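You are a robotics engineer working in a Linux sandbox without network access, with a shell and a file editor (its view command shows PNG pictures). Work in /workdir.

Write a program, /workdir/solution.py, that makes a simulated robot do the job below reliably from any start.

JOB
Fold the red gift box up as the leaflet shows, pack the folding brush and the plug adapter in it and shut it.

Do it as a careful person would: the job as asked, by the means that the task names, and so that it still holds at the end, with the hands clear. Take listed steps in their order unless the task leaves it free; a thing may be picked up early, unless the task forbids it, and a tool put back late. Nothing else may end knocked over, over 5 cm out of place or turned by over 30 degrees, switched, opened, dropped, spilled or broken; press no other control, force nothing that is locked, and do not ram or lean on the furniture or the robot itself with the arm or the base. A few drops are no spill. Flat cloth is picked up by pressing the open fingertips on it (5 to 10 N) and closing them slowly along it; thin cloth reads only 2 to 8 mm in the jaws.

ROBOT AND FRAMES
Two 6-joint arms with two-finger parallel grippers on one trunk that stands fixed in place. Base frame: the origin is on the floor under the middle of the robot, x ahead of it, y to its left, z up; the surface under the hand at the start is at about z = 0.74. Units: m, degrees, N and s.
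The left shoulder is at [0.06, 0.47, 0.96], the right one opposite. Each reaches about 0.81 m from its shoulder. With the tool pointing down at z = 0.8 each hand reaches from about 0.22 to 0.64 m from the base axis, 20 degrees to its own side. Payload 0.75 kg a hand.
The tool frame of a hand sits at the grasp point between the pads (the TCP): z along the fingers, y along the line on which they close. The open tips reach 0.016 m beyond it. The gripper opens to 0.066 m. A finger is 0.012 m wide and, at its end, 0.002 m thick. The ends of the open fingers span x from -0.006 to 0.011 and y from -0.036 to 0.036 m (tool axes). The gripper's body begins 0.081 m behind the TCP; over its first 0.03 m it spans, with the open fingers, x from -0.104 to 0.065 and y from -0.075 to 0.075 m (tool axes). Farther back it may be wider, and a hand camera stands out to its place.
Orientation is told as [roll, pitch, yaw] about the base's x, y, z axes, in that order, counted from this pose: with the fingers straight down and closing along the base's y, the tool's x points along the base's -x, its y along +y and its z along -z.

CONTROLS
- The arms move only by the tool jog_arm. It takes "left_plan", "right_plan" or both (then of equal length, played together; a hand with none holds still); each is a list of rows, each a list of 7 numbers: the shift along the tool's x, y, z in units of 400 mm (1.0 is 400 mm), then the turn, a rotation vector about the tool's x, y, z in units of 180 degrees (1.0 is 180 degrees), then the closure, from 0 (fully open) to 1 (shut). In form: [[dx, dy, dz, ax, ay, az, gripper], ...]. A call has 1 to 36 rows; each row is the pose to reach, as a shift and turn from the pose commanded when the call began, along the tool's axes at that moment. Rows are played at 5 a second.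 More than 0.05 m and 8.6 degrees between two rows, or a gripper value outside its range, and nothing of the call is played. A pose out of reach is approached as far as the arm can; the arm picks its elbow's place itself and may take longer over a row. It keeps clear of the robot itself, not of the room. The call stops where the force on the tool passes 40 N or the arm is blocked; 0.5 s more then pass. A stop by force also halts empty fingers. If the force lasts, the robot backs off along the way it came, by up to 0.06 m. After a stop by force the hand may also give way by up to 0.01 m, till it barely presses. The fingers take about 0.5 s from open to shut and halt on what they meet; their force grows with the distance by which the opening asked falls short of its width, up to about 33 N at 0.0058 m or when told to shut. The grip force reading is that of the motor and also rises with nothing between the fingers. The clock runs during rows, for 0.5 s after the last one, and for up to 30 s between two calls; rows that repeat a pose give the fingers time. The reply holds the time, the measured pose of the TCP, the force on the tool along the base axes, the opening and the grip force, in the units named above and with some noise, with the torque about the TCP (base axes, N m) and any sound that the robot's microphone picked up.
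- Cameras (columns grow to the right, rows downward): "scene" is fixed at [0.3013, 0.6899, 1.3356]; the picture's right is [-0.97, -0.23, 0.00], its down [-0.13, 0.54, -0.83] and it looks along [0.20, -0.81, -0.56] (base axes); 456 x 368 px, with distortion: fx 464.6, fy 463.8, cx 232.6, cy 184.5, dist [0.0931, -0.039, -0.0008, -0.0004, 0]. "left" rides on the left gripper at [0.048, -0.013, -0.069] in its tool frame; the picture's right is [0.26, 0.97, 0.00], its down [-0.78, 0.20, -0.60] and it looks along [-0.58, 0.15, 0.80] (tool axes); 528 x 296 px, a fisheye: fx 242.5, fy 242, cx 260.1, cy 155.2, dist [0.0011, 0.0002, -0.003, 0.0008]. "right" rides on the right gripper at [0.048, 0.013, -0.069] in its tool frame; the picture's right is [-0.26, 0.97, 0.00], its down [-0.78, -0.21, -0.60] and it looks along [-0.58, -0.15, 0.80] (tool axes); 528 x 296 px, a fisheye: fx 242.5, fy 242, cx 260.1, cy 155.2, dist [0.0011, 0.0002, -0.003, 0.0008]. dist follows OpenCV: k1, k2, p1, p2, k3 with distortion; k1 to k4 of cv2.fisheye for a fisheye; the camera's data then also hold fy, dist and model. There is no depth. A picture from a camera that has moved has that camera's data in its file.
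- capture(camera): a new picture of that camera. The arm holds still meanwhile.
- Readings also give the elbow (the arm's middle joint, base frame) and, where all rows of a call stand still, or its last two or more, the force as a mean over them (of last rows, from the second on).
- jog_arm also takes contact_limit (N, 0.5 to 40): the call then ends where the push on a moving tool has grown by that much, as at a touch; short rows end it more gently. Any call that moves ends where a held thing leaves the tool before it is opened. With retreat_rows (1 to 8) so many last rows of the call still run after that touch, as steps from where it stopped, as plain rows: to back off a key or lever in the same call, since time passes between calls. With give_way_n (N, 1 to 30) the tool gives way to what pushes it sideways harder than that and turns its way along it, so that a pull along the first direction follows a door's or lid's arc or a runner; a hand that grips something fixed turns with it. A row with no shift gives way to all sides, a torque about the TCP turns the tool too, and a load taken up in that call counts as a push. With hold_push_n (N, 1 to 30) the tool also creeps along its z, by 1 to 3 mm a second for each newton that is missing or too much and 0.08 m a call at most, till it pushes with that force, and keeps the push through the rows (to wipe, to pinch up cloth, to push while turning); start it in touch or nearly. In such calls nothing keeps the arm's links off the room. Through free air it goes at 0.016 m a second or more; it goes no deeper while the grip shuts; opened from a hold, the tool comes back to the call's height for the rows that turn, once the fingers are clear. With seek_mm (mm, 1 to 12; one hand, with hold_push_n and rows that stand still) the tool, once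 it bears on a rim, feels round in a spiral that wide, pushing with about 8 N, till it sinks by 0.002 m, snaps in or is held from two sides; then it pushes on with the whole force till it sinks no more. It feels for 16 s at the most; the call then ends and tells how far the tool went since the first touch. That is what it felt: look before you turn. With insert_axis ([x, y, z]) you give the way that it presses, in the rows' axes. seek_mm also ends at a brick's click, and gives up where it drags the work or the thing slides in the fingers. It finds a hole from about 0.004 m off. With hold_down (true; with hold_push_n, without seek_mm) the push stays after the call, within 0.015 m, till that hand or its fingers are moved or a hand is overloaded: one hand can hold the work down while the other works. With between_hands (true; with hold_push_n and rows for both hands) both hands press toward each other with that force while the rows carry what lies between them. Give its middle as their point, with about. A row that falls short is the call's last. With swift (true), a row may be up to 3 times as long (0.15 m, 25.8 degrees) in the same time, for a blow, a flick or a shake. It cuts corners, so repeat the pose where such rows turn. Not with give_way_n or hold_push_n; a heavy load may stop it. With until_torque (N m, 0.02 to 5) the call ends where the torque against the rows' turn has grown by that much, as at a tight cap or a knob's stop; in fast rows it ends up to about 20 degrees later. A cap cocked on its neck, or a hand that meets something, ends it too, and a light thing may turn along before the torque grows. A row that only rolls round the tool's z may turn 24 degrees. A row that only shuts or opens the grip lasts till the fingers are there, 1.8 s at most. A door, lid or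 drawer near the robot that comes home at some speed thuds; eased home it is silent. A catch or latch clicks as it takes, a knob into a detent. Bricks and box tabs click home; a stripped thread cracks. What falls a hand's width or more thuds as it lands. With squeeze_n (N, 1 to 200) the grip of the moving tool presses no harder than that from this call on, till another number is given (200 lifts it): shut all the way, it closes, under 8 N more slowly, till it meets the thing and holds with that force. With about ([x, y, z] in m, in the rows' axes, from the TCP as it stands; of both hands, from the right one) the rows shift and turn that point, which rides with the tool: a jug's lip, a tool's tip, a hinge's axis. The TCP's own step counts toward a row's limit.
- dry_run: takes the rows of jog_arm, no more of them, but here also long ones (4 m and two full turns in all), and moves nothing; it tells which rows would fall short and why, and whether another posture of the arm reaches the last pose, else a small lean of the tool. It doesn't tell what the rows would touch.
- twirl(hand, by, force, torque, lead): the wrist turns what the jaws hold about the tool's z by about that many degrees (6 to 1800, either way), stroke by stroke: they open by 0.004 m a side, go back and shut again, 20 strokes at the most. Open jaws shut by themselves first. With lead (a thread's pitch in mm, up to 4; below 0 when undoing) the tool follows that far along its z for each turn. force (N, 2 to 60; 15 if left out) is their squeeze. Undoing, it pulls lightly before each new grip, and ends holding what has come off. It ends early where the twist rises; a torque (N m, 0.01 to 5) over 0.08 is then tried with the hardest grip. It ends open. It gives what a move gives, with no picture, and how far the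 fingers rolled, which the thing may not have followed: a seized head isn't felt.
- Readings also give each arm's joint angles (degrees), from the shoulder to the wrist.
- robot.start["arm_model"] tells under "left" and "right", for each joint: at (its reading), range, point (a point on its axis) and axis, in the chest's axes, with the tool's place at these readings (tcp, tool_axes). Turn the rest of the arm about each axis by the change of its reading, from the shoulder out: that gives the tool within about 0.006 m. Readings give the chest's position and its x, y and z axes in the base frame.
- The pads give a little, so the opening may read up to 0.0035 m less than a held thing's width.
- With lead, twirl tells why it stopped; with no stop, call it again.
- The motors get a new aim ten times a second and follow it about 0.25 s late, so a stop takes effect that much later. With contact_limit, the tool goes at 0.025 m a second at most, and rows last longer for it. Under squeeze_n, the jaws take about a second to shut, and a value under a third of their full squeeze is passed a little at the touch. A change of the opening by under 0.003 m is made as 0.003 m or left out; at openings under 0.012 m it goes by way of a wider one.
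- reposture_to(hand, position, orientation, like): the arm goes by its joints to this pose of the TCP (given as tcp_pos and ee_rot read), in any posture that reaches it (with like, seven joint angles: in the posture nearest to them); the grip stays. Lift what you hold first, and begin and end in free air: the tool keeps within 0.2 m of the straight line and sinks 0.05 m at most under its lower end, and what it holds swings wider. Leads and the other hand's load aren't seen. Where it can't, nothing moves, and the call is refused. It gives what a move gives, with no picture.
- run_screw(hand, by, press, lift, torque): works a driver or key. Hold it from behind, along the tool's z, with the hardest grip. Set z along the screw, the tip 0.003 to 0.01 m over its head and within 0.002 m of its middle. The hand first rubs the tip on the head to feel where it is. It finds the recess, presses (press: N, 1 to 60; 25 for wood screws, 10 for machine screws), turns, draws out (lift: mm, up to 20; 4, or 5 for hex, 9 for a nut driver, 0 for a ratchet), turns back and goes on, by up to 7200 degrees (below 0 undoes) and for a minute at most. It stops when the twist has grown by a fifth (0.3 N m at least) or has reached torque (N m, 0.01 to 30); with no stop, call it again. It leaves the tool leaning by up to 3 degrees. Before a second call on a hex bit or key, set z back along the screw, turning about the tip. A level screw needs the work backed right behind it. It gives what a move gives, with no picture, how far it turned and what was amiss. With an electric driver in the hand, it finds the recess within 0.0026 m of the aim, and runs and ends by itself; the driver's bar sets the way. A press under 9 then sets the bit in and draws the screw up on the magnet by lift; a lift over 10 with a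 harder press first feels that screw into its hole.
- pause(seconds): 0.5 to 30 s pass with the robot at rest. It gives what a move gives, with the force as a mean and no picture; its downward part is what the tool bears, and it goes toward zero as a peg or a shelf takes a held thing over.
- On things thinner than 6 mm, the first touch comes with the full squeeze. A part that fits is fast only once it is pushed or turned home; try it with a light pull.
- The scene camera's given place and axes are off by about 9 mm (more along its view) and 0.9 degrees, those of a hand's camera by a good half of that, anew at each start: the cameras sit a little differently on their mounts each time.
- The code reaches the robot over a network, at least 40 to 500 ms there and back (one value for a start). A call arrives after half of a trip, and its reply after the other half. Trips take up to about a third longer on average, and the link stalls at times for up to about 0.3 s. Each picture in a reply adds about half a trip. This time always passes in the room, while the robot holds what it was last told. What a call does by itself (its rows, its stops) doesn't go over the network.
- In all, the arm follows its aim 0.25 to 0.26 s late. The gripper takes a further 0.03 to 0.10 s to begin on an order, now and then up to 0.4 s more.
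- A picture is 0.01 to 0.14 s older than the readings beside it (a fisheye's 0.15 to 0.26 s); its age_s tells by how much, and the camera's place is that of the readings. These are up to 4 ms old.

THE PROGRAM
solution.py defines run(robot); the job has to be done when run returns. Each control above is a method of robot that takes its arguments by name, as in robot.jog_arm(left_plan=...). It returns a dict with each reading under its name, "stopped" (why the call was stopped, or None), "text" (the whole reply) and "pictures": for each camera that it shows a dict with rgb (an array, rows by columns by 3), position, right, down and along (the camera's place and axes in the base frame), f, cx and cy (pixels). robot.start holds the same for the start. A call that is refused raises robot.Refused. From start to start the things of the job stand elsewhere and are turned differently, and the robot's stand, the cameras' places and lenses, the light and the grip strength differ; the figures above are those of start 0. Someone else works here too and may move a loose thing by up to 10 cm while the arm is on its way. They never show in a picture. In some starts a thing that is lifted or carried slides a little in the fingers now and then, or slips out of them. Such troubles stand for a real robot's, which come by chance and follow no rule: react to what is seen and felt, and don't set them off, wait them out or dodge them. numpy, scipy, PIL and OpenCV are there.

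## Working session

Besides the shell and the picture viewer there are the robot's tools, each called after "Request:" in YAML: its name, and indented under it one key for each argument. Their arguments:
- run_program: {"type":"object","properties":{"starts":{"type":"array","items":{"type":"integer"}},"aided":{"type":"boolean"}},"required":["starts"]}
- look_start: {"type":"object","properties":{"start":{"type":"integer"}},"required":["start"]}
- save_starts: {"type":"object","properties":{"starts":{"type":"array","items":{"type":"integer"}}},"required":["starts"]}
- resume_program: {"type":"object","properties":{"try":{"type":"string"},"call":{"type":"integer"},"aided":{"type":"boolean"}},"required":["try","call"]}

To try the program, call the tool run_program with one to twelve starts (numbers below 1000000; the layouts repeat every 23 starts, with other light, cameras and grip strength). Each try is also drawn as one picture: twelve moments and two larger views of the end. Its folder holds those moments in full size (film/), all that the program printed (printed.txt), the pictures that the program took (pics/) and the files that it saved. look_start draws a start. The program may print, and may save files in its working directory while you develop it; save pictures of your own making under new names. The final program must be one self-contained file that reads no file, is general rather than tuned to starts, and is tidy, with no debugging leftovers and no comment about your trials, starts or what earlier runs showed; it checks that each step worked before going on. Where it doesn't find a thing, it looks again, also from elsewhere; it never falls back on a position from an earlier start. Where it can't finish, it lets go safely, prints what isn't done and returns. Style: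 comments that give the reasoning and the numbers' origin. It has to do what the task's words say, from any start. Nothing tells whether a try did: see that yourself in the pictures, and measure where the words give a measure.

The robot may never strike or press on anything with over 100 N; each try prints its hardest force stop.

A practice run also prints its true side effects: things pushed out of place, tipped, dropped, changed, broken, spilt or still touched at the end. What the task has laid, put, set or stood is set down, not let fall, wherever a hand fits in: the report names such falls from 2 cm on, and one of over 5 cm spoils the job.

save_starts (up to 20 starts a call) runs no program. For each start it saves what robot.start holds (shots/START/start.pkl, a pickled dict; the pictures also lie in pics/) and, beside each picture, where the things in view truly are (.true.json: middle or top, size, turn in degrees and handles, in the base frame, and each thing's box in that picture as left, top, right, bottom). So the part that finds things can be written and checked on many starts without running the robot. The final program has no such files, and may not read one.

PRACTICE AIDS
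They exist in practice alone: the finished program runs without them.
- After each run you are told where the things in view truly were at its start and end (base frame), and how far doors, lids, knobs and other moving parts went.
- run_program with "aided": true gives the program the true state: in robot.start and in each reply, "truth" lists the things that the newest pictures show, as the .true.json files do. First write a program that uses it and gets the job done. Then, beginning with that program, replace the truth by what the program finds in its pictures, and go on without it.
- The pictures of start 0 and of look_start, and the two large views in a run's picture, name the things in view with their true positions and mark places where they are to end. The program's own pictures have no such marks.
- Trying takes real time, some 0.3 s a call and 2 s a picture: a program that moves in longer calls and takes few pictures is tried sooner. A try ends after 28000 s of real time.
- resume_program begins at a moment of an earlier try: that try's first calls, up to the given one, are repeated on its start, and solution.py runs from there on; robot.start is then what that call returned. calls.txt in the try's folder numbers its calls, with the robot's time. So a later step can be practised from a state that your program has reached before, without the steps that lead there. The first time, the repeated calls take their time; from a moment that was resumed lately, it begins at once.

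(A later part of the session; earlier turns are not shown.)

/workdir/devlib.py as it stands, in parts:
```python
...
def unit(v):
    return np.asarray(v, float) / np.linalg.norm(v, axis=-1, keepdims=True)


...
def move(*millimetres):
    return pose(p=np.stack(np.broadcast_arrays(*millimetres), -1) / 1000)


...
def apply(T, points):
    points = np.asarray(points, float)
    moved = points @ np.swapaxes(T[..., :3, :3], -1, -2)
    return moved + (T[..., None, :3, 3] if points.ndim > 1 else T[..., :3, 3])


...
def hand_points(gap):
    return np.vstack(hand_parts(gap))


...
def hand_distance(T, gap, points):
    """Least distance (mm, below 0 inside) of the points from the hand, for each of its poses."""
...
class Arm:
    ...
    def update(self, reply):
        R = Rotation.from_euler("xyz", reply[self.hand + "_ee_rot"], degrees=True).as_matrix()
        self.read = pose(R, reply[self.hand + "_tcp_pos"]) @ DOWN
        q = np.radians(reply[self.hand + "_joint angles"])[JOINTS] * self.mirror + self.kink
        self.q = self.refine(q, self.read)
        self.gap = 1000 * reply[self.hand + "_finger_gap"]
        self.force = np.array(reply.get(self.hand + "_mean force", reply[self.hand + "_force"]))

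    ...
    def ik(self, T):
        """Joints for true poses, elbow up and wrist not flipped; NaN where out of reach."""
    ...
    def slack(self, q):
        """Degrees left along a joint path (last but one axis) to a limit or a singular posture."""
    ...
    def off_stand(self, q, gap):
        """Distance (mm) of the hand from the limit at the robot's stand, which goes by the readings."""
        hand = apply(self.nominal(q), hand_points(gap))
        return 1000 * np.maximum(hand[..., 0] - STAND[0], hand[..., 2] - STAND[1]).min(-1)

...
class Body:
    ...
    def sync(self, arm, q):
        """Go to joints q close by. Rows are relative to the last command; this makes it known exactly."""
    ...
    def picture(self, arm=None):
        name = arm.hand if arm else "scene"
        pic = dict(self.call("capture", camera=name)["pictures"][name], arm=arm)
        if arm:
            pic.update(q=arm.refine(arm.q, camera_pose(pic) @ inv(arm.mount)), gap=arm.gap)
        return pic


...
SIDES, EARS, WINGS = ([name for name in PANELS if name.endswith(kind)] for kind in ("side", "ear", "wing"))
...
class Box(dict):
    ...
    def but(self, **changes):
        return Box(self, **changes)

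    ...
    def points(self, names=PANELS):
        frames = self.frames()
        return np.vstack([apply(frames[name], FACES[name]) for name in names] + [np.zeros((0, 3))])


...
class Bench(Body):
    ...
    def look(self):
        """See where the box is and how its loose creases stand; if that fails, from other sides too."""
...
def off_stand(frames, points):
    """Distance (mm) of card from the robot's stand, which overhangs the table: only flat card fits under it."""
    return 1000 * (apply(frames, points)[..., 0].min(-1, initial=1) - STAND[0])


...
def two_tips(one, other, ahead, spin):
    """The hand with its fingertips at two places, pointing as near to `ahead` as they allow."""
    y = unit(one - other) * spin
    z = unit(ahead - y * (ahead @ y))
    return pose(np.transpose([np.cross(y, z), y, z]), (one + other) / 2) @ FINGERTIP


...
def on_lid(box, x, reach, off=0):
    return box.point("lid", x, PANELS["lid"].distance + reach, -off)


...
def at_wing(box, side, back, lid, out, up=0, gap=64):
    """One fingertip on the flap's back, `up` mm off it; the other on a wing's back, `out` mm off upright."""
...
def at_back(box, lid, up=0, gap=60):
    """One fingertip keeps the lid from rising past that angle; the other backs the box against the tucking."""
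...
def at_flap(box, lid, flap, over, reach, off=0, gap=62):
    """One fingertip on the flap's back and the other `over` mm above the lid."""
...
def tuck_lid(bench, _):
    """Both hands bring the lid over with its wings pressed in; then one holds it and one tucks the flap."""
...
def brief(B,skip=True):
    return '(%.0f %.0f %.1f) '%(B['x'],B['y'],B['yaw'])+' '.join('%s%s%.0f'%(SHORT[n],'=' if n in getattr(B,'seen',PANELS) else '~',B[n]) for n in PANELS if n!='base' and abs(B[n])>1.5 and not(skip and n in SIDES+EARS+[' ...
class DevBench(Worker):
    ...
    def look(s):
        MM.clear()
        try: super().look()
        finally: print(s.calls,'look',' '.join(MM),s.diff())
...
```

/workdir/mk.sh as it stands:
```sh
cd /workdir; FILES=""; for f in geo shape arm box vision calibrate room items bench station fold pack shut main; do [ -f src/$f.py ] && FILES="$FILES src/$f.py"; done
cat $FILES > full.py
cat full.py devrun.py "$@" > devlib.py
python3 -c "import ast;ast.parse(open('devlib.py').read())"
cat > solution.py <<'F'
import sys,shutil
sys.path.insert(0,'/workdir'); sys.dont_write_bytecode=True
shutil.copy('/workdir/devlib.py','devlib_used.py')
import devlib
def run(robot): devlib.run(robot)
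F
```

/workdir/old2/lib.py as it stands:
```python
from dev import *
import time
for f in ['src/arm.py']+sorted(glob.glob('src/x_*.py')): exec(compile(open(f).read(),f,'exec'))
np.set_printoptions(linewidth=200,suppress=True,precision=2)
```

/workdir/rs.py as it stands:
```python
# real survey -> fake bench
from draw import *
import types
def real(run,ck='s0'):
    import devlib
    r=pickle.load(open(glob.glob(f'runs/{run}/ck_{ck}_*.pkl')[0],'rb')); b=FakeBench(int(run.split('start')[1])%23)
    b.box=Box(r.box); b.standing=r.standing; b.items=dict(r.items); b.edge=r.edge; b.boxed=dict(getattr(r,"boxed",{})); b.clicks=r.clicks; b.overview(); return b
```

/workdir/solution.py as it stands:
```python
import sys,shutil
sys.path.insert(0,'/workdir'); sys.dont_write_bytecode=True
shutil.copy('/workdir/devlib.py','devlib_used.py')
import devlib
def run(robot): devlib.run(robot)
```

Request:
resume_program:
  try: "117_start9263"
  call: 777
  aided: true

```text
start 9263: the program ran to its end; ended at 1491 s after 55 calls; force stops 0; side effects: gift box flap is still touched; picture: runs/119_start9263/film.png
truly, at the start (base frame, m): red gift box middle [0.411, 0.047, 0.741], turned 20.0 degrees; folding brush middle [0.616, 0.161, 0.75], turned 63.0 degrees; red gift box inside top [0.411, 0.048, 0.743], turned 20.0 degrees; plug adapter middle [0.62, -0.147, 0.751], turned -102.0 degrees; red gift box lid middle [0.348, 0.221, 0.741], turned to -0.0 degrees (shut 90.0, open 0.0); red gift box back wall middle [0.379, 0.136, 0.741], turned to -0.0 degrees (shut 90.0, open 0.0); red gift box right lid wing middle [0.449, 0.261, 0.741], turned to 0.0 degrees (shut 90.0, open 0.0); red gift box right back ear middle [0.492, 0.175, 0.741], turned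 to 0.0 degrees (shut 90.0, open 0.0); red gift box left lid wing middle [0.245, 0.187, 0.741], turned to 0.0 degrees (shut 90.0, open 0.0); red gift box lid flap middle [0.319, 0.301, 0.741], turned to -0.0 degrees (shut 90.0, open 0.0); red gift box left back ear middle [0.267, 0.093, 0.741], turned to 0.0 degrees (shut 90.0, open 0.0); short finger middle [0.515, 0.295, 0.76], turned -90.0 degrees; red gift box right side middle [0.524, 0.088, 0.741], turned to -0.0 degrees (shut 90.0, open 0.0); long finger middle [0.515, 0.345, 0.766], turned -90.0 degrees; red gift box left side middle [0.298, 0.006, 0.741], turned to -0.0 degrees (shut 90.0, open 0.0); long finger middle [0.565, 0.295, 0.766], turned -90.0 degrees
truly, at the end (base frame, m): red gift box middle [0.385, 0.054, 0.741], turned 81.0 degrees; folding brush middle [0.343, 0.062, 0.753], turned 81.0 degrees; red gift box inside top [0.383, 0.054, 0.743], turned 81.0 degrees; plug adapter middle [0.399, 0.028, 0.754], turned -5.0 degrees; red gift box left back ear middle [0.311, 0.002, 0.77], turned to 86.0 degrees (shut 90.0, open 0.0); red gift box left lid wing middle [0.239, -0.017, 0.837], turned to 74.3 degrees (shut 90.0, open 0.0); red gift box lid middle [0.238, 0.077, 0.823], turned to 24.5 degrees (shut 90.0, open 0.0); red gift box back wall middle [0.295, 0.068, 0.757], turned to 32.0 degrees (shut 90.0, open 0.0); red gift box wall top middle [0.448, 0.044, 0.799], turned to 80.8 degrees (shut 90.0, open 0.0); red gift box left side middle [0.371, -0.037, 0.77], turned to 90.0 degrees (shut 90.0, open 0.0); red gift box right back ear middle [0.33, 0.125, 0.77], turned to 86.4 degrees (shut 90.0, open 0.0); red gift box lid flap middle [0.203, 0.082, 0.898], turned to 30.6 degrees (shut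 90.0, open 0.0); red gift box inner wall middle [0.444, 0.044, 0.771], turned to 98.4 degrees (shut 90.0, open 0.0); red gift box front wall middle [0.451, 0.043, 0.77], turned to 89.6 degrees (shut 90.0, open 0.0); red gift box right lid wing middle [0.267, 0.164, 0.837], turned to 80.5 degrees (shut 90.0, open 0.0); red gift box right side middle [0.399, 0.144, 0.77], turned to 89.6 degrees (shut 90.0, open 0.0)
truly, parts that move: red gift box lid turns from 90 (shut) to 0 (open) degrees: -0 at the start, -1.6 to 63.1 on the way, 24.5 at the end; red gift box back wall turns from 90 (shut) to 0 (open) degrees: -0 at the start, -1.1 to 90.4 on the way, 32 at the end; red gift box right lid wing turns from 90 (shut) to 0 (open) degrees: 0 at the start, 0 to 142.5 on the way, 80.5 at the end; red gift box right back ear turns from 90 (shut) to 0 (open) degrees: 0 at the start, -45.8 to 148.8 on the way, 86.4 at the end; red gift box left lid wing turns from 90 (shut) to 0 (open) degrees: 0 at the start, 0 to 133 on the way, 74.3 at the end; red gift box lid flap turns from 90 (shut) to 0 (open) degrees: -0 at the start, -4.3 to 132.9 on the way, 30.6 at the end; red gift box left back ear turns from 90 (shut) to 0 (open) degrees: 0 at the start, -35.3 to 148 on the way, 86 at the end; red gift box right side turns from 90 (shut) to 0 (open) degrees: -0 at the start, -0 to 153.6 on the way, 89.6 at the end
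```

```bash
cd /workdir; cut -c1-170 runs/119_start9263/dev.txt
```

```text
(408 40 80.6) back=45 lid=34 flap=41 RW=81 LW=74
738 look 0.113 0.113 0.026 0.026 0.026 0.075 0.026 (425 39 80.2) front=102 back=29 lid=48 flap=37 RFE=104 RW=69 LFE=109 LW=71 | err 17 -2 -0.4 back-16 LFE+20 LW-4 lid+14 
741  glance l 0.000 0.7 0.9 -0.1 
742      l off 0,-0,1 tips 102.9,-19.0,16.4 82.9,-18.8,16.4 F -1,0,3 gap 20.0 (408 41 80.7) back=45 lid=34 flap~41 RW=81 LW~74
743      l off 0,0,-1 tips 93.4,-18.1,13.9 91.2,-18.1,13.9 F -2,-2,0 gap 2.2 (409 42 80.7) back=45 lid=34 flap~41 RW=80 LW~74
743   grip l off 0,0,-1 tips 93.4,-18.1,13.9 91.2,-18.1,13.9 F -2,-2,0 gap 2.2 (409 42 80.7) back=45 lid=34 flap~41 RW=80 LW~74
744      l off 2,-1,0 tips 93.7,-18.1,15.5 91.5,-18.1,15.5 F -4,-7,-4 gap 2.2 (384 53 80.8) back=45 lid=34 flap~41 RW=80 LW~74
745      l off 0,-0,1 tips 102.1,-18.7,15.9 81.9,-18.5,15.9 F 0,1,-2 gap 20.2 (384 53 80.9) back=45 lid=34 flap~41 RW=80 LW~74
746      l off -0,-1,-0 tips 101.6,-20.1,72.8 81.4,-19.8,72.7 F -0,0,-4 gap 20.2 (384 53 81.0) back=45 lid=34 flap=41 RW=80 LW~74
750 look 0.008 0.008 (388 54 80.6) back=45 lid=33 flap=37 RFE=104 RW=68 LFE=109 LW=71 | err 4 0 -0.2 RFE+15 LFE+20 LW-4 flap-4 RW-13
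750  shifted (388 54 80.6) back=45 lid=33 flap=37 RFE=104 RW=68 LFE=109 LW=71 | err 4 0 -0.2 RFE+15 LFE+20 LW-4 flap-4 RW-13
750 station L None
754  glance l 0.004 0.5 -1.3 -0.6 
758      l off -1,1,-0 tips 109.2,122.1,143.0 47.1,139.9,156.3 F 2,5,-1 gap 66.0 (384 53 80.8) back=45 lid=34 flap=41 RW=80 LW=74
758      r off 1,-0,0 tips -44.3,140.3,156.9 -107.0,124.5,143.5 F -0,0,-3 gap 66.0 (384 53 80.8) back=45 lid=34 flap=41 RW=80 LW=74
759      l off 0,2,1 tips 109.8,80.7,165.9 47.6,95.9,182.0 F 3,6,-1 gap 66.0 (384 53 80.8) back=53 lid=37 flap=41 RW=80 LW=74
759      r off 0,1,1 tips -45.4,96.2,182.1 -107.9,82.9,165.9 F -7,3,-1 gap 66.0 (384 53 80.8) back=53 lid=37 flap=41 RW=80 LW=74
760      l off -1,-0,-0 tips 108.6,34.4,160.1 46.3,43.9,179.9 F 3,7,-1 gap 66.0 (384 53 80.8) back=64 lid=43 flap=41 RW=80 LW=74
760      r off 0,0,2 tips -46.0,45.7,182.5 -108.4,38.4,162.4 F -4,3,0 gap 66.0 (384 53 80.8) back=64 lid=43 flap=41 RW=80 LW=74
761      l off 2,-2,1 tips 88.8,21.4,133.0 49.0,42.2,181.4 F -0,-1,3 gap 66.0 (384 53 80.8) back=57 lid=50 flap=41 RW=89 LW=91
761      r off 0,-2,0 tips -46.3,43.6,180.9 -86.4,23.9,132.3 F 0,-0,4 gap 66.0 (384 53 80.8) back=57 lid=50 flap=41 RW=89 LW=91
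762      l off 1,-1,-0 tips 87.3,-6.0,112.8 47.6,-1.0,165.3 F 2,7,1 gap 66.0 (384 53 80.8) back~57 lid=55 flap=49 RW=92 LW=92
762      r off 1,2,-0 tips -46.5,3.0,165.0 -86.3,-0.9,112.5 F -6,5,2 gap 66.0 (384 53 80.8) back~57 lid=55 flap=49 RW=92 LW=92
763      l off -0,0,1 tips 83.9,-25.2,90.7 45.8,-34.9,139.9 F 1,6,2 gap 62.9 (386 54 81.2) back~57 lid=55 flap=77 RW=89 LW=89
763      r off 1,1,1 tips -48.7,-32.2,140.6 -86.2,-20.9,91.1 F -5,5,2 gap 63.1 (386 54 81.2) back~57 lid=55 flap=77 RW=89 LW=89
764      l off -1,-1,0 tips 82.7,-33.1,75.9 44.5,-50.8,122.7 F 2,7,2 gap 62.9 (386 54 81.2) back=46 lid~55 flap~77 RW=81 LW=74
764      r off 0,0,1 tips -49.3,-47.3,122.9 -86.8,-28.2,76.2 F -5,4,1 gap 62.9 (386 54 81.2) back=46 lid~55 flap~77 RW=81 LW=74
765      l off 2,-1,-0 tips 91.0,-37.2,72.2 48.0,-56.1,114.1 F 3,7,2 gap 62.9 (386 54 81.2) back=46 lid~55 flap~77 RW=81 LW=74
765      r off -0,-0,0 tips -50.3,-52.9,114.3 -92.7,-32.1,72.7 F -5,5,2 gap 62.9 (386 54 81.2) back=46 lid~55 flap~77 RW=81 LW=74
766      l off -1,0,1 tips 104.3,-46.7,97.2 44.7,-54.3,115.6 F 4,10,0 gap 62.9 (386 54 81.2) back=46 lid~55 flap~77 RW=81 LW=74
766      r off 0,0,0 tips -49.7,-52.3,115.0 -109.0,-42.3,96.4 F -9,6,0 gap 62.9 (386 54 81.2) back=46 lid~55 flap~77 RW=81 LW=74
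767      r off -1,-1,-0 tips -50.7,-58.0,138.7 -110.0,-49.5,119.5 F -0,-1,-4 gap 62.9 (386 54 81.2) back=46 lid~55 flap~77 RW=81 LW=74
768      r off -0,-2,-1 tips -50.5,-58.3,188.0 -109.7,-49.9,168.7 F -2,1,-4 gap 62.9 (386 53 81.2) back=46 lid=34 flap~77 RW=81 LW=74
769      r off 0,0,-0 tips -50.8,111.0,113.3 -51.9,64.9,151.9 F 8,-0,-2 gap 60.1 (385 54 81.2) back=24 lid=22 flap=31 RW~81 LW=74
771      r off 1,-0,-1 tips -33.1,80.0,77.0 -34.4,33.7,115.3 F -7,1,2 gap 60.1 (385 54 81.2) back=29 lid=24 flap=31 RW~81 LW=74
772  glance r 0.075 4.4 -4.6 -6.0  err 7 -6 -7.2 RFE+15 back+46 LW+16 lid+78 flap+6
773      r off 1,1,-1 tips -30.4,64.0,47.0 -36.0,18.4,85.7 F -7,-0,3 gap 60.1 (386 54 81.3) back=27 lid=24 flap~31 RW~81 LW=74
774      l off 0,-1,1 tips 95.7,-69.9,120.8 35.7,-69.8,139.9 F 5,13,-0 gap 62.9 (385 54 81.3) back=27 lid=24 flap~31 RW~81 LW=74
775      l off 1,-1,-1 tips 14.8,-23.7,137.1 7.0,-85.0,125.1 F -3,-12,-1 gap 62.9 (385 54 81.3) back=27 lid=24 flap~31 RW~81 LW=74
777      l off 0,-0,-0 tips 14.3,-17.8,123.5 6.9,-76.7,102.7 F -1,-3,-2 gap 62.9 (385 54 81.3) back=27 lid=24 flap~31 RW~81 LW=74
778      l off -4,5,-0 tips 13.0,1.0,104.2 4.6,-60.3,92.9 F -4,-10,-2 gap 62.9 (385 54 81.2) back=27 lid=24 flap~31 RW~81 LW=74
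779      l off -4,5,-1 tips 14.4,14.3,92.1 5.7,-47.9,88.2 F -3,-9,-2 gap 62.9 (385 54 81.2) back=27 lid=24 flap~31 RW~81 LW=74
780      l off -3,8,-5 tips 15.8,16.0,83.4 6.6,-46.0,78.2 F 3,7,2 gap 62.9 (385 54 81.2) back=27 lid=24 flap~31 RW~81 LW=74
781      l off -3,8,-5 tips 15.3,12.7,82.0 6.2,-48.9,73.0 F 3,8,2 gap 62.9 (386 54 81.2) back=27 lid=24 flap~31 RW~81 LW=74
782      l off -4,8,-6 tips 14.3,7.5,77.7 5.3,-53.8,67.1 F 3,9,1 gap 62.9 (386 54 81.2) back=27 lid=24 flap~31 RW~81 LW=74
783      r off 2,0,-1 tips -29.7,63.2,43.5 -36.4,13.2,76.1 F 5,-1,-4 gap 60.1 (385 54 81.1) back=31 lid=25 flap~31 RW~81 LW=74
784      l off 0,0,-0 tips 15.5,-11.0,117.6 7.6,-72.7,108.2 F -1,0,-4 gap 62.9 (385 54 81.2) back=31 lid=25 flap~31 RW~81 LW=74
785      l off -0,0,-1 tips 32.9,-18.8,152.3 25.3,-80.5,142.7 F -1,-0,-4 gap 62.9 (385 54 81.1) back=31 lid=25 flap~31 RW~81 LW=74
786      r off -1,1,-3 tips -32.5,64.1,33.6 -39.3,11.6,61.9 F -3,0,2 gap 60.1 (385 54 81.1) back=31 lid=25 flap~31 RW~81 LW=74
787      r off 1,-0,0 tips -28.4,84.5,81.7 -34.7,32.0,110.1 F -0,0,-4 gap 60.1 (385 54 81.0) back=32 lid=24 flap=31 RW=80 LW=74
```

```bash
cd /workdir; cat draw.py | head -60; cat fake.py | head -80; cat src/box.py | head -110
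```

```text
from fake import *
from PIL import Image,ImageDraw
def draw(b,extra=()):
    im=Image.new('RGB',(480,400),'white'); d=ImageDraw.Draw(im)
    def uv(p): p=np.asarray(p); return np.c_[(0.45-p[...,1].ravel())*500,(0.85-p[...,0].ravel())*500]
    for u,v in uv(b.standing): d.point((u,v),'green')
    for it in ITEMS:
        if it.name in b.items:
            for u,v in uv(item_points(it,b.items[it.name])): d.point((u,v),'blue')
    for B,c in [(b.box,'red')]+[(e,'orange') for e in extra]:
        fr=B.frames()
        for n,p in PANELS.items():
            P=uv(apply(B.pose@fr[n],np.c_[p.corners,0*p.corners[:,0]]/1000)); d.line([tuple(x) for x in P]+[tuple(P[0])],c)
    d.line([(0,(.85-.18)*500),(480,(.85-.18)*500)],'black'); d.line([((.45-b.edge)*500,0),((.45-b.edge)*500,400)],'black')
    d.text((5,5),str(b.n),'black'); return im
def until_fail(n,upto=99):
    b=FakeBench(n); b.overview()
    for k,(name,step,names,done) in enumerate(stages(b)[:upto]):
        try:
            while todo:=[k for k in names if not done(k)]: step(b,todo); b.look()
        except Trouble as e: print(n,name,e); b.fail=(step,todo); break
    return b
def sheet(ims,name='v/a.png',cols=3):
    W=Image.new('RGB',(480*cols,400*((len(ims)+cols-1)//cols)),'white')
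    for i,im in enumerate(ims): W.paste(im,(480*(i%cols),400*(i//cols)))
    W.save(name)
if __name__=='__main__':
    bs=[until_fail(int(n)) for n in sys.argv[1:]]; sheet([draw(b) for b in bs])
    import pickle
    for b in bs: b.fail=(b.fail[0].__name__,b.fail[1]) if hasattr(b,'fail') else None; pickle.dump(b,open(f'v/fail{b.n}.pkl','wb'))
# kinematic stand-in: perfect tracking, no physics, no pictures
from lib import *
import traceback
CUR=[None]
class Rb:
    def __init__(s,st): s.start=st
class FakeBench(Worker):
    def __init__(s,n):
        super().__init__(Rb(start(n))); CUR[0]=s; s.n=n; s.box=box_true(truth(n)); s.items={it.name:true_item(n,it) for it in ITEMS}; s.out=[]; s.rows=0; s.shifts=0
        s.edge=EDGE[n]/1000; x0=.452 if n in(1,3,4,5,6,14,15,17,19,20,22) else .404; y0=s.edge+.51
        H=np.zeros(CELLS.shape[:2]); x,y=CELLS[...,0]-x0,CELLS[...,1]-y0
        H[(x>.048)&(x<.2)&(y>.016)&(y<.11)]=.055; H[(x>.072)&(y>.14)]=.12; s.standing=standing_points(H); s.reply={'text':'click','stopped':None,'time_s':1}; s.low=(99,99)
    def together(s,tracks,hold=0,**o):
        for arm,J,gap,push in tracks:
            if np.isnan(J).any(): raise Trouble('NaN')
            if gap is not None: arm.gap=float(np.ravel(gap)[-1]); arm.closure=closure_for(arm.gap)
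            s.low=(min(s.low[0],arm.slack(np.array(J))),min(s.low[1],arm.off_stand(np.array(J),arm.gap).min()))
            arm.q=arm.aim=J[-1]
        s.rows+=len(J)+hold
    def sync(s,arm,q): pass
    def view(s,arm=None): return None
    def look(s): s.overview(); s.loose={}
    def glance(s,arm,*a,**k): pass
    def anchor(s,*a): pass
    def expect(s,**k):
        f=sys._getframe(1)
        if f.f_code.co_name=='stroke' and 'top' in f.f_locals: k={n:s.box[n]+25 for n in k}
        super().expect(**k)
    def note_item(s,it,*a): return it
    def grip(s,arm,T,sq,push=0,least=4):
        f=sys._getframe(1); n=f.f_code.co_name; s.go(arm,T)
        arm.gap=f.f_locals['span']+f.f_locals['inset'] if n=='stand_up' and least!=4 else dict(press_home=8.6,take=39,crease_lid=9).get(n,2.2); arm.closure=1
        if n=='press_home': s.clicks+=2
        return arm.gap
    def shift_box(s,goal,sc):
        super().shift_box(goal,sc); s.shifts+=1; s.out.append('(%.0f,%.0f,%.0f)'%(s.box['x'],s.box['y'],s.box['yaw']))
    def station(s,*a):
        r=super().station(*a); s.out.append(r[0].hand[0].upper()); return r
    def park(s,arm): s.out.append('p'); super().park(arm)
def find_item(it,v,al): return CUR[0].items[it.name].copy(),1
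_f=slide
def slide(b,it,*a):
    b.out.append('~'+it.name[0]); r=_f(b,it,*a); b.out.append('%.0f,%.0f~'%tuple(b.items[it.name][:2,3]*1000)); return r
_d=drag
def drag(b,it,*a):
    b.out.append('DRAG'); _d(b,it,*a); b.out.append('%.0f,%.0f~'%tuple(b.items[it.name][:2,3]*1000))
import lib; lib.find_item=find_item; lib.slide=slide; lib.drag=drag
EDGE=[-352,-252,-352,-300,-252,-304,-252,-300,-352,-304,-400,-304,-304,-352,-304,-252,-352,-252,-404,-352,-252,-300,-252]
if __name__=='__main__':
  for n in map(int,sys.argv[1:]):
    b=FakeBench(n); t=time.time(); b.overview()
    for name,step,names,done in stages(b):
        b.out.append('|'+step.__name__[:1]+step.__name__.split('_')[1][:2])
        try:
            while todo:=[k for k in names if not done(k)]: step(b,todo); b.look()
        except Trouble as e: b.out.append('FAIL %s @%s'%(e,'/'.join(f.name for f in traceback.extract_tb(e.__traceback__)[1:]))); break
        if b.low[0]<1 or b.low[1]<0: b.out.append('LOW%.0f/%.0f'%b.low)
        b.low=(99,99)
    print(n,'%ds'%(time.time()-t),'shifts',b.shifts,'rows',b.rows,''.join(b.out),flush=True)


# ----------------------------------------------------------------- the box
# The box's frame has its origin on the table under the middle of the base and +y toward
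# the lid. Sizes are in mm, measured on pictures of the flat blank.

CARD = 3.0
Panel = namedtuple("Panel", "parent heading distance corners")


def blank_panels():
    """Each panel hangs on a crease that lies `distance` from the origin, toward `heading`."""
    def whole(*half):
        return np.array(half + tuple((-x, y) for x, y in half[::-1]), float)

    panels = {
        "base": Panel(None, 0, 0, whole((91.5, -66.5), (91.5, 66.5))),
        "front": Panel("base", -90, 66.5, whole((92, -123.5), (92, -66.5))),
        "rim": Panel("front", -90, 123.5, whole((88.8, -130.5), (89, -123.5))),
        "inner": Panel("rim", -90, 130.5, whole((33, -187), (34.5, -190), (65, -190), (66.5, -187),
                                                (86.5, -187), (88.8, -130.5))),
        "back": Panel("base", 90, 66.5, whole((92, 66.5), (92, 123.8))),
        "lid": Panel("back", 90, 123.8, whole((88, 123.8), (88, 246.6))),
        "flap": Panel("lid", 90, 246.6, whole((82, 246.6), (70.5, 295))),
    }
    side = np.array([(91.5, -63.2), (148.5, -63.2), (148.5, 63.2), (91.5, 63.2)])
    ear = np.array([(94.5, 63.2), (146.5, 63.2), (146.5, 104.3), (137, 122.5), (94.5, 122.5)])
    wing = np.array([(87, 128.3), (96, 130), (107, 137), (117, 148), (127, 163), (137, 182), (137, 221.5),
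                     (87, 239.8)])
    for name, k, heading in (("right", 1, 0), ("left", -1, 180)):
        panels[f"{name}_side"] = Panel("base", heading, 91.5, side * (k, 1))
        panels[f"{name}_front_ear"] = Panel(f"{name}_side", -90, 63.2, ear * (k, -1))
        panels[f"{name}_back_ear"] = Panel(f"{name}_side", 90, 63.2, ear * (k, 1))
        panels[f"{name}_wing"] = Panel("lid", heading, 87, wing * (k, 1))
    return panels


PANELS = blank_panels()
SIDES, EARS, WINGS = ([name for name in PANELS if name.endswith(kind)] for kind in ("side", "ear", "wing"))
CREASES = {name: turn(2, p.heading) @ move(p.distance, 0, CARD / 2) for name, p in PANELS.items()}


def family(name):
    """A panel and all that hang on it."""
    return [name] + [other for child, panel in PANELS.items() if panel.parent == name for other in family(child)]


def border(corners, step):
    """Points along a polygon, with the direction in which it goes on from each."""
    points, ways = [], []
    for a, b in zip(corners, np.roll(corners, -1, 0)):
        n = int(np.ceil(np.linalg.norm(b - a) / step))
        points += list(np.linspace(a, b, n, endpoint=False))
        ways += [unit(b - a)] * n
    return np.array(points), np.array(ways)


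def face(corners, step=12):
    """Points (m) all over a panel, in the middle of the card."""
    ticks = [np.arange(a + step / 2, b - step / 3, step) for a, b in zip(corners.min(0), corners.max(0))]
    grid = np.stack(np.meshgrid(*ticks), -1).reshape(-1, 2)
    inside = [cv2.pointPolygonTest(corners.astype(np.float32), p.tolist(), False) > 0 for p in grid]
    flat = np.vstack([border(corners, 8)[0], grid[np.array(inside, bool)]])
    return np.c_[flat, np.full(len(flat), CARD / 2)] / 1000


FACES = {name: face(panel.corners) for name, panel in PANELS.items()}


class Box(dict):
    """The box's place (x, y in mm, yaw) and the angles of its creases; arrays give stacks of poses."""

    def __missing__(self, name):
        return 0.0

    def but(self, **changes):
        return Box(self, **changes)

    def at(self, T):
        return self.but(x=1000 * T[0, 3], y=1000 * T[1, 3], yaw=np.degrees(np.arctan2(T[1, 0], T[0, 0])))

    @property
    def pose(self):
        return move(self["x"], self["y"], 1000 * TABLE) @ turn(2, self["yaw"])

    @property
    def locked(self):
        """Whether the inner wall's tabs are home: without them the front wall sinks back to 57 degrees."""
        return self["front"] > 84

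    def frames(self):
        """For each panel the motion that takes it from the flat blank to its place in the box's frame."""
        frames = {"base": np.eye(4)}
        for name, panel in list(PANELS.items())[1:]:
            frames[name] = frames[panel.parent] @ CREASES[name] @ turn(1, -self[name]) @ inv(CREASES[name])
        return frames

    def point(self, name, *flat):
        return apply(self.frames()[name], mm(*flat))

    def hinge(self, name):
        """Frame on the parent's inner face at a crease: x out across it, y along it, z up."""
        return self.frames()[PANELS[name].parent] @ CREASES[name] @ move(0, 0, CARD / 2)

    def points(self, names=PANELS):
        frames = self.frames()
        return np.vstack([apply(frames[name], FACES[name]) for name in names] + [np.zeros((0, 3))])


FLAT = Box()
```

```bash
cd /workdir; python - <<'E'
import cv2,numpy as np
d='runs/117_start9263/pics/'
a=[cv2.resize(cv2.imread(d+n+'.png'),None,fx=.8,fy=.8) for n in ['782_left','783_right','787_left','806_right','817_left','818_right']]
cv2.imwrite('seq.png',np.vstack([np.hstack(a[:3]),np.hstack(a[3:])]))
E
sed -n '722,756p' runs/117_start9263/calls.txt | tr '\n' ';'
```

```text
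722 1314.4 s reposture_to;723 1315.5 s jog_arm;724 1316.3 s reposture_to;725 1316.4 s capture;726 1316.5 s capture;727 1318.5 s jog_arm;728 1319.3 s reposture_to;729 1321.4 s jog_arm;730 1321.5 s capture;731 1324.2 s jog_arm;732 1325.0 s reposture_to;733 1327.0 s jog_arm;734 1329.2 s jog_arm;735 1331.4 s jog_arm;736 1333.7 s jog_arm;737 1336.1 s jog_arm;738 1338.3 s jog_arm;739 1340.5 s jog_arm;740 1342.7 s jog_arm;741 1344.9 s jog_arm;742 1347.3 s jog_arm;743 1348.3 s jog_arm;744 1349.8 s jog_arm;745 1354.0 s jog_arm;746 1354.8 s reposture_to;747 1356.5 s jog_arm;748 1356.5 s capture;749 1359.4 s jog_arm;750 1361.2 s jog_arm;751 1362.7 s jog_arm;752 1364.7 s jog_arm;753 1365.9 s jog_arm;754 1367.2 s jog_arm;755 1369.5 s jog_arm;756 1370.3 s reposture_to;
```

View /workdir/seq.png

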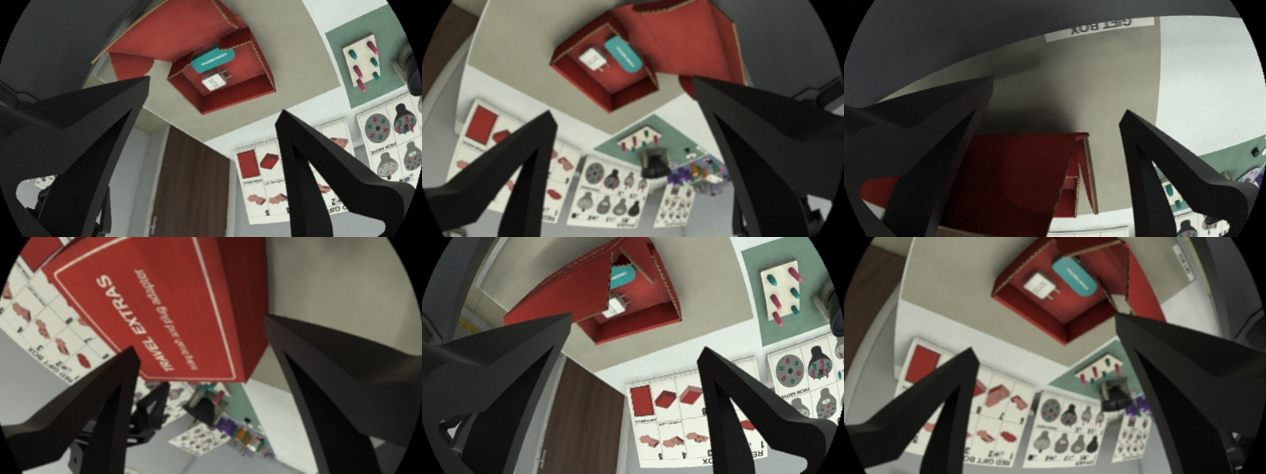

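```bash
cd /workdir; cat > t_tk.py <<'E'
from rs import *
b=real('118_start9655','s10'); L,R=b.arms
box=b.box.but(back=45,lid=14,flap=41)
def rooms(arm,q):
    room=np.degrees(np.minimum(q-LIMITS[0],LIMITS[1]-q)); return room
for x,y,yaw in [(388,10,77),(399,9,77),(403,47,80),(415,45,80),(388,13,90),(400,13,90),(370,0,80),(370,0,90),(370,40,100)]:
    F=box.but(x=x,y=y,yaw=yaw).pose
    print(x,y,yaw)
    for name,arm,T in [('cup0',L,at_wing(box,1,35,14,22)),('cup5',L,at_wing(box,1,89,60,0)),('cupE',L,at_wing(box,1,90,63,22)),('up25',L,at_wing(box,1,90,63,22,25)),('up70',L,move(0,0,45)@at_wing(box,1,90,63,22,25)),('tuck0',L,at_flap(box,60,41,25,33,5)),('tuck3',L,at_flap(box,60,117,2,33)),('Rup25',R,at_wing(box,-1,90,63,22,25)),('Rback',R,at_back(box,62,30)),('Rback86',R,at_back(box,86))]:
        q=arm.ik(F@T)
        if (x,y) in [(399,9),(415,45)]: print('  ',name,np.degrees(q).round(0),'slack %.0f'%arm.slack(q[None]))
        else: print('%s %.0f'%(name,arm.slack(q[None])),end='  ')
    print()
E
python t_tk.py
```

```text
388 10 77
cup0 45  cup5 44  cupE 10  up25 3  up70 -99  tuck0 20  tuck3 48  Rup25 45  Rback 34  Rback86 23  
399 9 77
   cup0 [-62.  21. 100.  -1.  53. -30.] slack 45
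   cup5 [-28.  61.  58. -59.  72.  -1.] slack 40
   cupE [-35.  75.  15. -25. 100. -30.] slack -0
   up25 [-35.  nan  nan  nan  nan  nan] slack -99
   up70 [-35.  nan  nan  nan  nan  nan] slack -99
   tuck0 [ -38.   67.   28.  -31.   85. -116.] slack 13
   tuck3 [ -42.   53.   61.  -31.   58. -105.] slack 46
   Rup25 [36. 51. 57. 28. 72. 44.] slack 42
   Rback [ 73.  43.  87. -62.  41.  34.] slack 33
   Rback86 [ 66.  46.  86. -48.  30.  23.] slack 22

403 47 80
cup0 43  cup5 50  cupE 22  up25 18  up70 10  tuck0 30  tuck3 46  Rup25 25  Rback 33  Rback86 24  
415 45 80
   cup0 [-59.  18. 104.  -1.  52. -29.] slack 44
   cup5 [-23.  59.  63. -59.  72.   2.] slack 46
   cupE [-31.  68.  30. -25.  93. -25.] slack 15
   up25 [-31.  68.  24. -25.  98. -26.] slack 9
   up70 [-31.  69.  13. -26. 106. -31.] slack -2
   tuck0 [ -34.   61.   39.  -32.   82. -113.] slack 24
   tuck3 [ -38.   50.   67.  -32.   56. -102.] slack 48
   Rup25 [38. 62. 36. 27. 81. 48.] slack 21
   Rback [ 71.  47.  79. -58.  40.  26.] slack 32
   Rback86 [ 65.  51.  76. -41.  32.  12.] slack 24

388 13 90
cup0 46  cup5 49  cupE 36  up25 32  up70 27  tuck0 38  tuck3 38  Rup25 25  Rback 20  Rback86 12  
400 13 90
cup0 47  cup5 51  cupE 31  up25 27  up70 22  tuck0 34  tuck3 40  Rup25 19  Rback 19  Rback86 11  
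370 0 80
cup0 45  cup5 52  cupE 23  up25 18  up70 11  tuck0 28  tuck3 44  Rup25 49  Rback 31  Rback86 20  
370 0 90
cup0 47  cup5 47  cupE 39  up25 35  up70 31  tuck0 40  tuck3 36  Rup25 36  Rback 21  Rback86 11  
370 40 100
cup0 47  cup5 41  cupE 58  up25 56  up70 51  tuck0 48  tuck3 28  Rup25 -9  Rback 13  Rback86 7  
```

```bash
cd /workdir; cp -r src src_v2; cat > exp_pre.py <<'E'
def adopt(b,yaw):
    r=b.robot.start
    for arm in b.arms: arm.update(r); arm.aim=arm.q; arm.closure=0.; arm.busy=False
    for arm in b.arms: b.sync(arm,arm.q)
    for arm in b.arms: b.picture(arm)
    b.box=b.box.but(yaw=yaw); b._old=None; b._tb=None
    T=b.true; print(brief(T)); b.box=b.box.but(x=T['x']+3,y=T['y'],yaw=T['yaw'],**{k:T[k] for k in ('back','lid','flap',*WINGS)}); b.loose={}
    b.look()
E
cat > exp.py <<'E'
REACH=97
def at_wing(box, side, back, lid, out, up=0, gap=64):
    box = box.but(back=back, lid=lid)
    upper, across = on_lid(box, side * 50, REACH, up), (86 + out - 50) / 1000
    toward = unit((on_lid(box, 0, 72, -37.5) - upper) * (0, 1, 1))
    lower = upper + side * across * X + toward * np.sqrt((gap / 1000) ** 2 - across ** 2)
    return two_tips(upper, lower, np.array([-0.97 * side, 0.26, -0.8]), -side)
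WINGS_IN = [(60, 38, 22), (70, 42, 22), (70, 42, 0), (78, 48, 0), (86, 54, 0), (89, 57, 0), (90, 60, 5), (90, 63, 22)]
def body(b,resumed):
    adopt(b,80)
    b.verbose=True
    try: tuck_lid(b,None)
    except Trouble as t: print('TROUBLE',t); traceback.print_exc(file=sys.stdout)
E
sh mk.sh exp_pre.py exp.py; cat > t_tk.py <<'E'
from rs import *
import devlib
b=real('118_start9263','s10'); L,R=b.arms
box=b.box.but(back=45,lid=34,flap=41)
F=box.but(x=385,y=54,yaw=81).pose
for f in (at_wing,devlib.at_wing):
  for key in [(35,34,22)]+devlib.WINGS_IN:
    A,B=f(box,1,*key),f(box,-1,*key)
    card=box.but(back=key[0],lid=key[1],left_wing=90 if key[2]<6 else 74,right_wing=90 if key[2]<6 else 74)
    print(key,A[:3,2].round(2),'slack %.0f %.0f'%(L.slack(L.ik(F@A)[None]),R.slack(R.ik(F@B)[None])),'stand %.0f %.0f'%(L.off_stand(L.ik(F@A),64),R.off_stand(R.ik(F@B),64)),'hands %.0f'%hand_distance(A,64,apply(B,hand_points(64))),'card',[int(hand_distance(A,64,card.points([n]))) for n in ('lid','flap','right_wing','right_side')])
E
python t_tk.py
```

```text
(35, 34, 22) [-0.2  0.  -1. ] slack 47 53 stand 52 46 hands 22 card [7, -3, 13, 110]
(60, 38, 22) [-0.3  0.1 -0.9] slack 59 52 stand 125 112 hands 44 card [6, 0, 15, 102]
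(70, 42, 22) [-0.3  0.2 -0.9] slack 54 48 stand 151 139 hands 53 card [5, 1, 15, 95]
(70, 42, 0) [-0.8  0.2 -0.6] slack 58 33 stand 155 116 hands 87 card [4, 3, 0, 61]
(78, 48, 0) [-0.8  0.2 -0.6] slack 58 35 stand 187 143 hands 88 card [4, 4, 1, 46]
(86, 54, 0) [-0.8  0.2 -0.6] slack 57 36 stand 210 163 hands 90 card [3, 4, 2, 26]
(89, 57, 0) [-0.8  0.2 -0.6] slack 57 37 stand 217 170 hands 90 card [3, 3, 2, 17]
(90, 60, 5) [-0.7  0.2 -0.7] slack 56 38 stand 223 177 hands 89 card [3, 3, 5, 14]
(90, 63, 22) [-0.3  0.3 -0.9] slack 34 32 stand 239 200 hands 66 card [2, 2, 16, 38]
(35, 34, 22) [-0.2 -0.1 -1. ] slack 34 47 stand 47 39 hands 20 card [-3, -9, 7, 81]
(60, 38, 22) [-0.3  0.  -1. ] slack 45 44 stand 109 93 hands 49 card [-3, -4, 10, 72]
(70, 42, 22) [-0.3  0.1 -0.9] slack 50 45 stand 124 102 hands 61 card [-3, -4, 11, 66]
(70, 42, 0) [-0.7  0.2 -0.7] slack 51 27 stand 140 99 hands 90 card [-2, -3, 0, 39]
(78, 48, 0) [-0.8  0.2 -0.6] slack 57 33 stand 169 126 hands 91 card [-2, -1, 1, 25]
(86, 54, 0) [-0.8  0.2 -0.6] slack 59 36 stand 191 148 hands 93 card [-1, 0, 1, 9]
(89, 57, 0) [-0.8  0.2 -0.6] slack 58 36 stand 198 152 hands 93 card [-1, 1, 1, 1]
(90, 60, 5) [-0.8  0.2 -0.6] slack 58 35 stand 201 154 hands 93 card [-1, 3, 3, 0]
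(90, 63, 22) [-0.4  0.2 -0.9] slack 53 49 stand 203 164 hands 89 card [0, 6, 13, 23]
```

```bash
cd /workdir; cat > exp.py <<'E'
REACH=97
def at_wing(box, side, back, lid, out, up=0, gap=64):
    box = box.but(back=back, lid=lid)
    upper, across = on_lid(box, side * 50, REACH, up+2), (86 + out - 50) / 1000
    toward = unit((on_lid(box, 0, 78, -37.5) - upper) * (0, 1, 1))
    lower = upper + side * across * X + toward * np.sqrt((gap / 1000) ** 2 - across ** 2)
    return two_tips(upper, lower, np.array([-0.97 * side, np.interp(back+lid,(90,145),(-0.35,0.26)), -0.8]), -side)
WINGS_IN = [(60, 38, 22), (70, 42, 22), (70, 42, 0), (78, 48, 0), (86, 54, 0), (89, 56, 0), (90, 59, 7), (90, 63, 22)]
def body(b,resumed):
    adopt(b,80)
    b.verbose=True
    try: tuck_lid(b,None)
    except Trouble as t: print('TROUBLE',t); traceback.print_exc(file=sys.stdout)
E
sh mk.sh exp_pre.py exp.py; python t_tk.py | tail -9
```

```text
(35, 34, 22) [-0.3 -0.6 -0.8] slack 13 41 stand 38 27 hands 52 card [-1, -2, 12, 88]
(60, 38, 22) [-0.4 -0.4 -0.8] slack 7 27 stand 74 71 hands 72 card [0, 5, 13, 72]
(70, 42, 22) [-0.4 -0.2 -0.9] slack 22 27 stand 96 81 hands 75 card [0, 6, 13, 68]
(70, 42, 0) [-0.8 -0.1 -0.6] slack 37 10 stand 115 77 hands 92 card [0, 2, 0, 43]
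(78, 48, 0) [-0.8  0.  -0.6] slack 47 21 stand 156 111 hands 92 card [0, 3, 0, 28]
(86, 54, 0) [-0.8  0.2 -0.6] slack 56 33 stand 188 145 hands 92 card [0, 3, 0, 11]
(89, 56, 0) [-0.8  0.2 -0.6] slack 58 36 stand 199 156 hands 92 card [0, 3, 0, 5]
(90, 59, 7) [-0.7  0.2 -0.7] slack 57 34 stand 200 158 hands 92 card [0, 6, -1, 4]
(90, 63, 22) [-0.4  0.2 -0.9] slack 54 48 stand 200 163 hands 85 card [0, 9, 13, 25]
```

Request:
resume_program:
  try: "117_start9263"
  call: 777
  aided: true

```text
start 9263: the program ran to its end; ended at 1476 s after 45 calls; force stops 0; side effects: none; picture: runs/120_start9263/film.png
truly, at the start (base frame, m): red gift box middle [0.411, 0.047, 0.741], turned 20.0 degrees; folding brush middle [0.616, 0.161, 0.75], turned 63.0 degrees; red gift box inside top [0.411, 0.048, 0.743], turned 20.0 degrees; plug adapter middle [0.62, -0.147, 0.751], turned -102.0 degrees; red gift box lid middle [0.348, 0.221, 0.741], turned to -0.0 degrees (shut 90.0, open 0.0); red gift box back wall middle [0.379, 0.136, 0.741], turned to -0.0 degrees (shut 90.0, open 0.0); red gift box right lid wing middle [0.449, 0.261, 0.741], turned to 0.0 degrees (shut 90.0, open 0.0); red gift box right back ear middle [0.492, 0.175, 0.741], turned to 0.0 degrees (shut 90.0, open 0.0); red gift box left lid wing middle [0.245, 0.187, 0.741], turned to 0.0 degrees (shut 90.0, open 0.0); red gift box lid flap middle [0.319, 0.301, 0.741], turned to -0.0 degrees (shut 90.0, open 0.0); red gift box left back ear middle [0.267, 0.093, 0.741], turned to 0.0 degrees (shut 90.0, open 0.0); short finger middle [0.515, 0.295, 0.76], turned -90.0 degrees; red gift box right side middle [0.524, 0.088, 0.741], turned to -0.0 degrees (shut 90.0, open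 0.0); long finger middle [0.515, 0.345, 0.766], turned -90.0 degrees; red gift box left side middle [0.298, 0.006, 0.741], turned to -0.0 degrees (shut 90.0, open 0.0); long finger middle [0.565, 0.295, 0.766], turned -90.0 degrees
truly, at the end (base frame, m): red gift box middle [0.413, 0.043, 0.741], turned 83.0 degrees; red gift box left back ear middle [0.342, -0.011, 0.77], turned to 89.4 degrees (shut 90.0, open 0.0); red gift box back wall middle [0.346, 0.052, 0.77], turned to 87.5 degrees (shut 90.0, open 0.0); red gift box lid middle [0.406, 0.044, 0.802], turned to 88.8 degrees (shut 90.0, open 0.0); red gift box left lid wing middle [0.399, -0.044, 0.782], turned to 88.1 degrees (shut 90.0, open 0.0); red gift box wall top middle [0.476, 0.035, 0.799], turned to 80.8 degrees (shut 90.0, open 0.0); red gift box left side middle [0.401, -0.048, 0.77], turned to 89.4 degrees (shut 90.0, open 0.0); red gift box right back ear middle [0.358, 0.113, 0.77], turned to 89.5 degrees (shut 90.0, open 0.0); red gift box lid flap middle [0.468, 0.036, 0.782], turned to 90.5 degrees (shut 90.0, open 0.0); red gift box right lid wing middle [0.421, 0.13, 0.782], turned to 88.1 degrees (shut 90.0, open 0.0); red gift box inner wall middle [0.472, 0.035, 0.771], turned to 98.4 degrees (shut 90.0, open 0.0); red gift box front wall middle [0.479, 0.034, 0.77], turned to 89.6 degrees (shut 90.0, open 0.0); red gift box right side middle [0.425, 0.134, 0.77], turned to 89.6 degrees (shut 90.0, open 0.0); red gift box left front ear middle [0.468, -0.027, 0.77], turned to 89.6 degrees (shut 90.0, open 0.0); short finger middle [0.515, 0.295, 0.76], turned -90.0 degrees; long finger middle [0.565, 0.295, 0.766], turned -90.0 degrees
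truly, parts that move: red gift box lid turns from 90 (shut) to 0 (open) degrees: -0 at the start, -0 to 88.8 on the way, 88.8 at the end; red gift box back wall turns from 90 (shut) to 0 (open) degrees: -0 at the start, -0 to 90.4 on the way, 87.5 at the end; red gift box right lid wing turns from 90 (shut) to 0 (open) degrees: 0 at the start, 0 to 95.7 on the way, 88.1 at the end; red gift box right back ear turns from 90 (shut) to 0 (open) degrees: 0 at the start, 0 to 90 on the way, 89.5 at the end; red gift box left lid wing turns from 90 (shut) to 0 (open) degrees: 0 at the start, 0 to 92 on the way, 88.1 at the end; red gift box lid flap turns from 90 (shut) to 0 (open) degrees: -0 at the start, -0 to 112.1 on the way, 90.5 at the end; red gift box left back ear turns from 90 (shut) to 0 (open) degrees: 0 at the start, 0 to 90 on the way, 89.4 at the end; red gift box right side turns from 90 (shut) to 0 (open) degrees: -0 at the start, -0 to 89.6 on the way, 89.6 at the end
```

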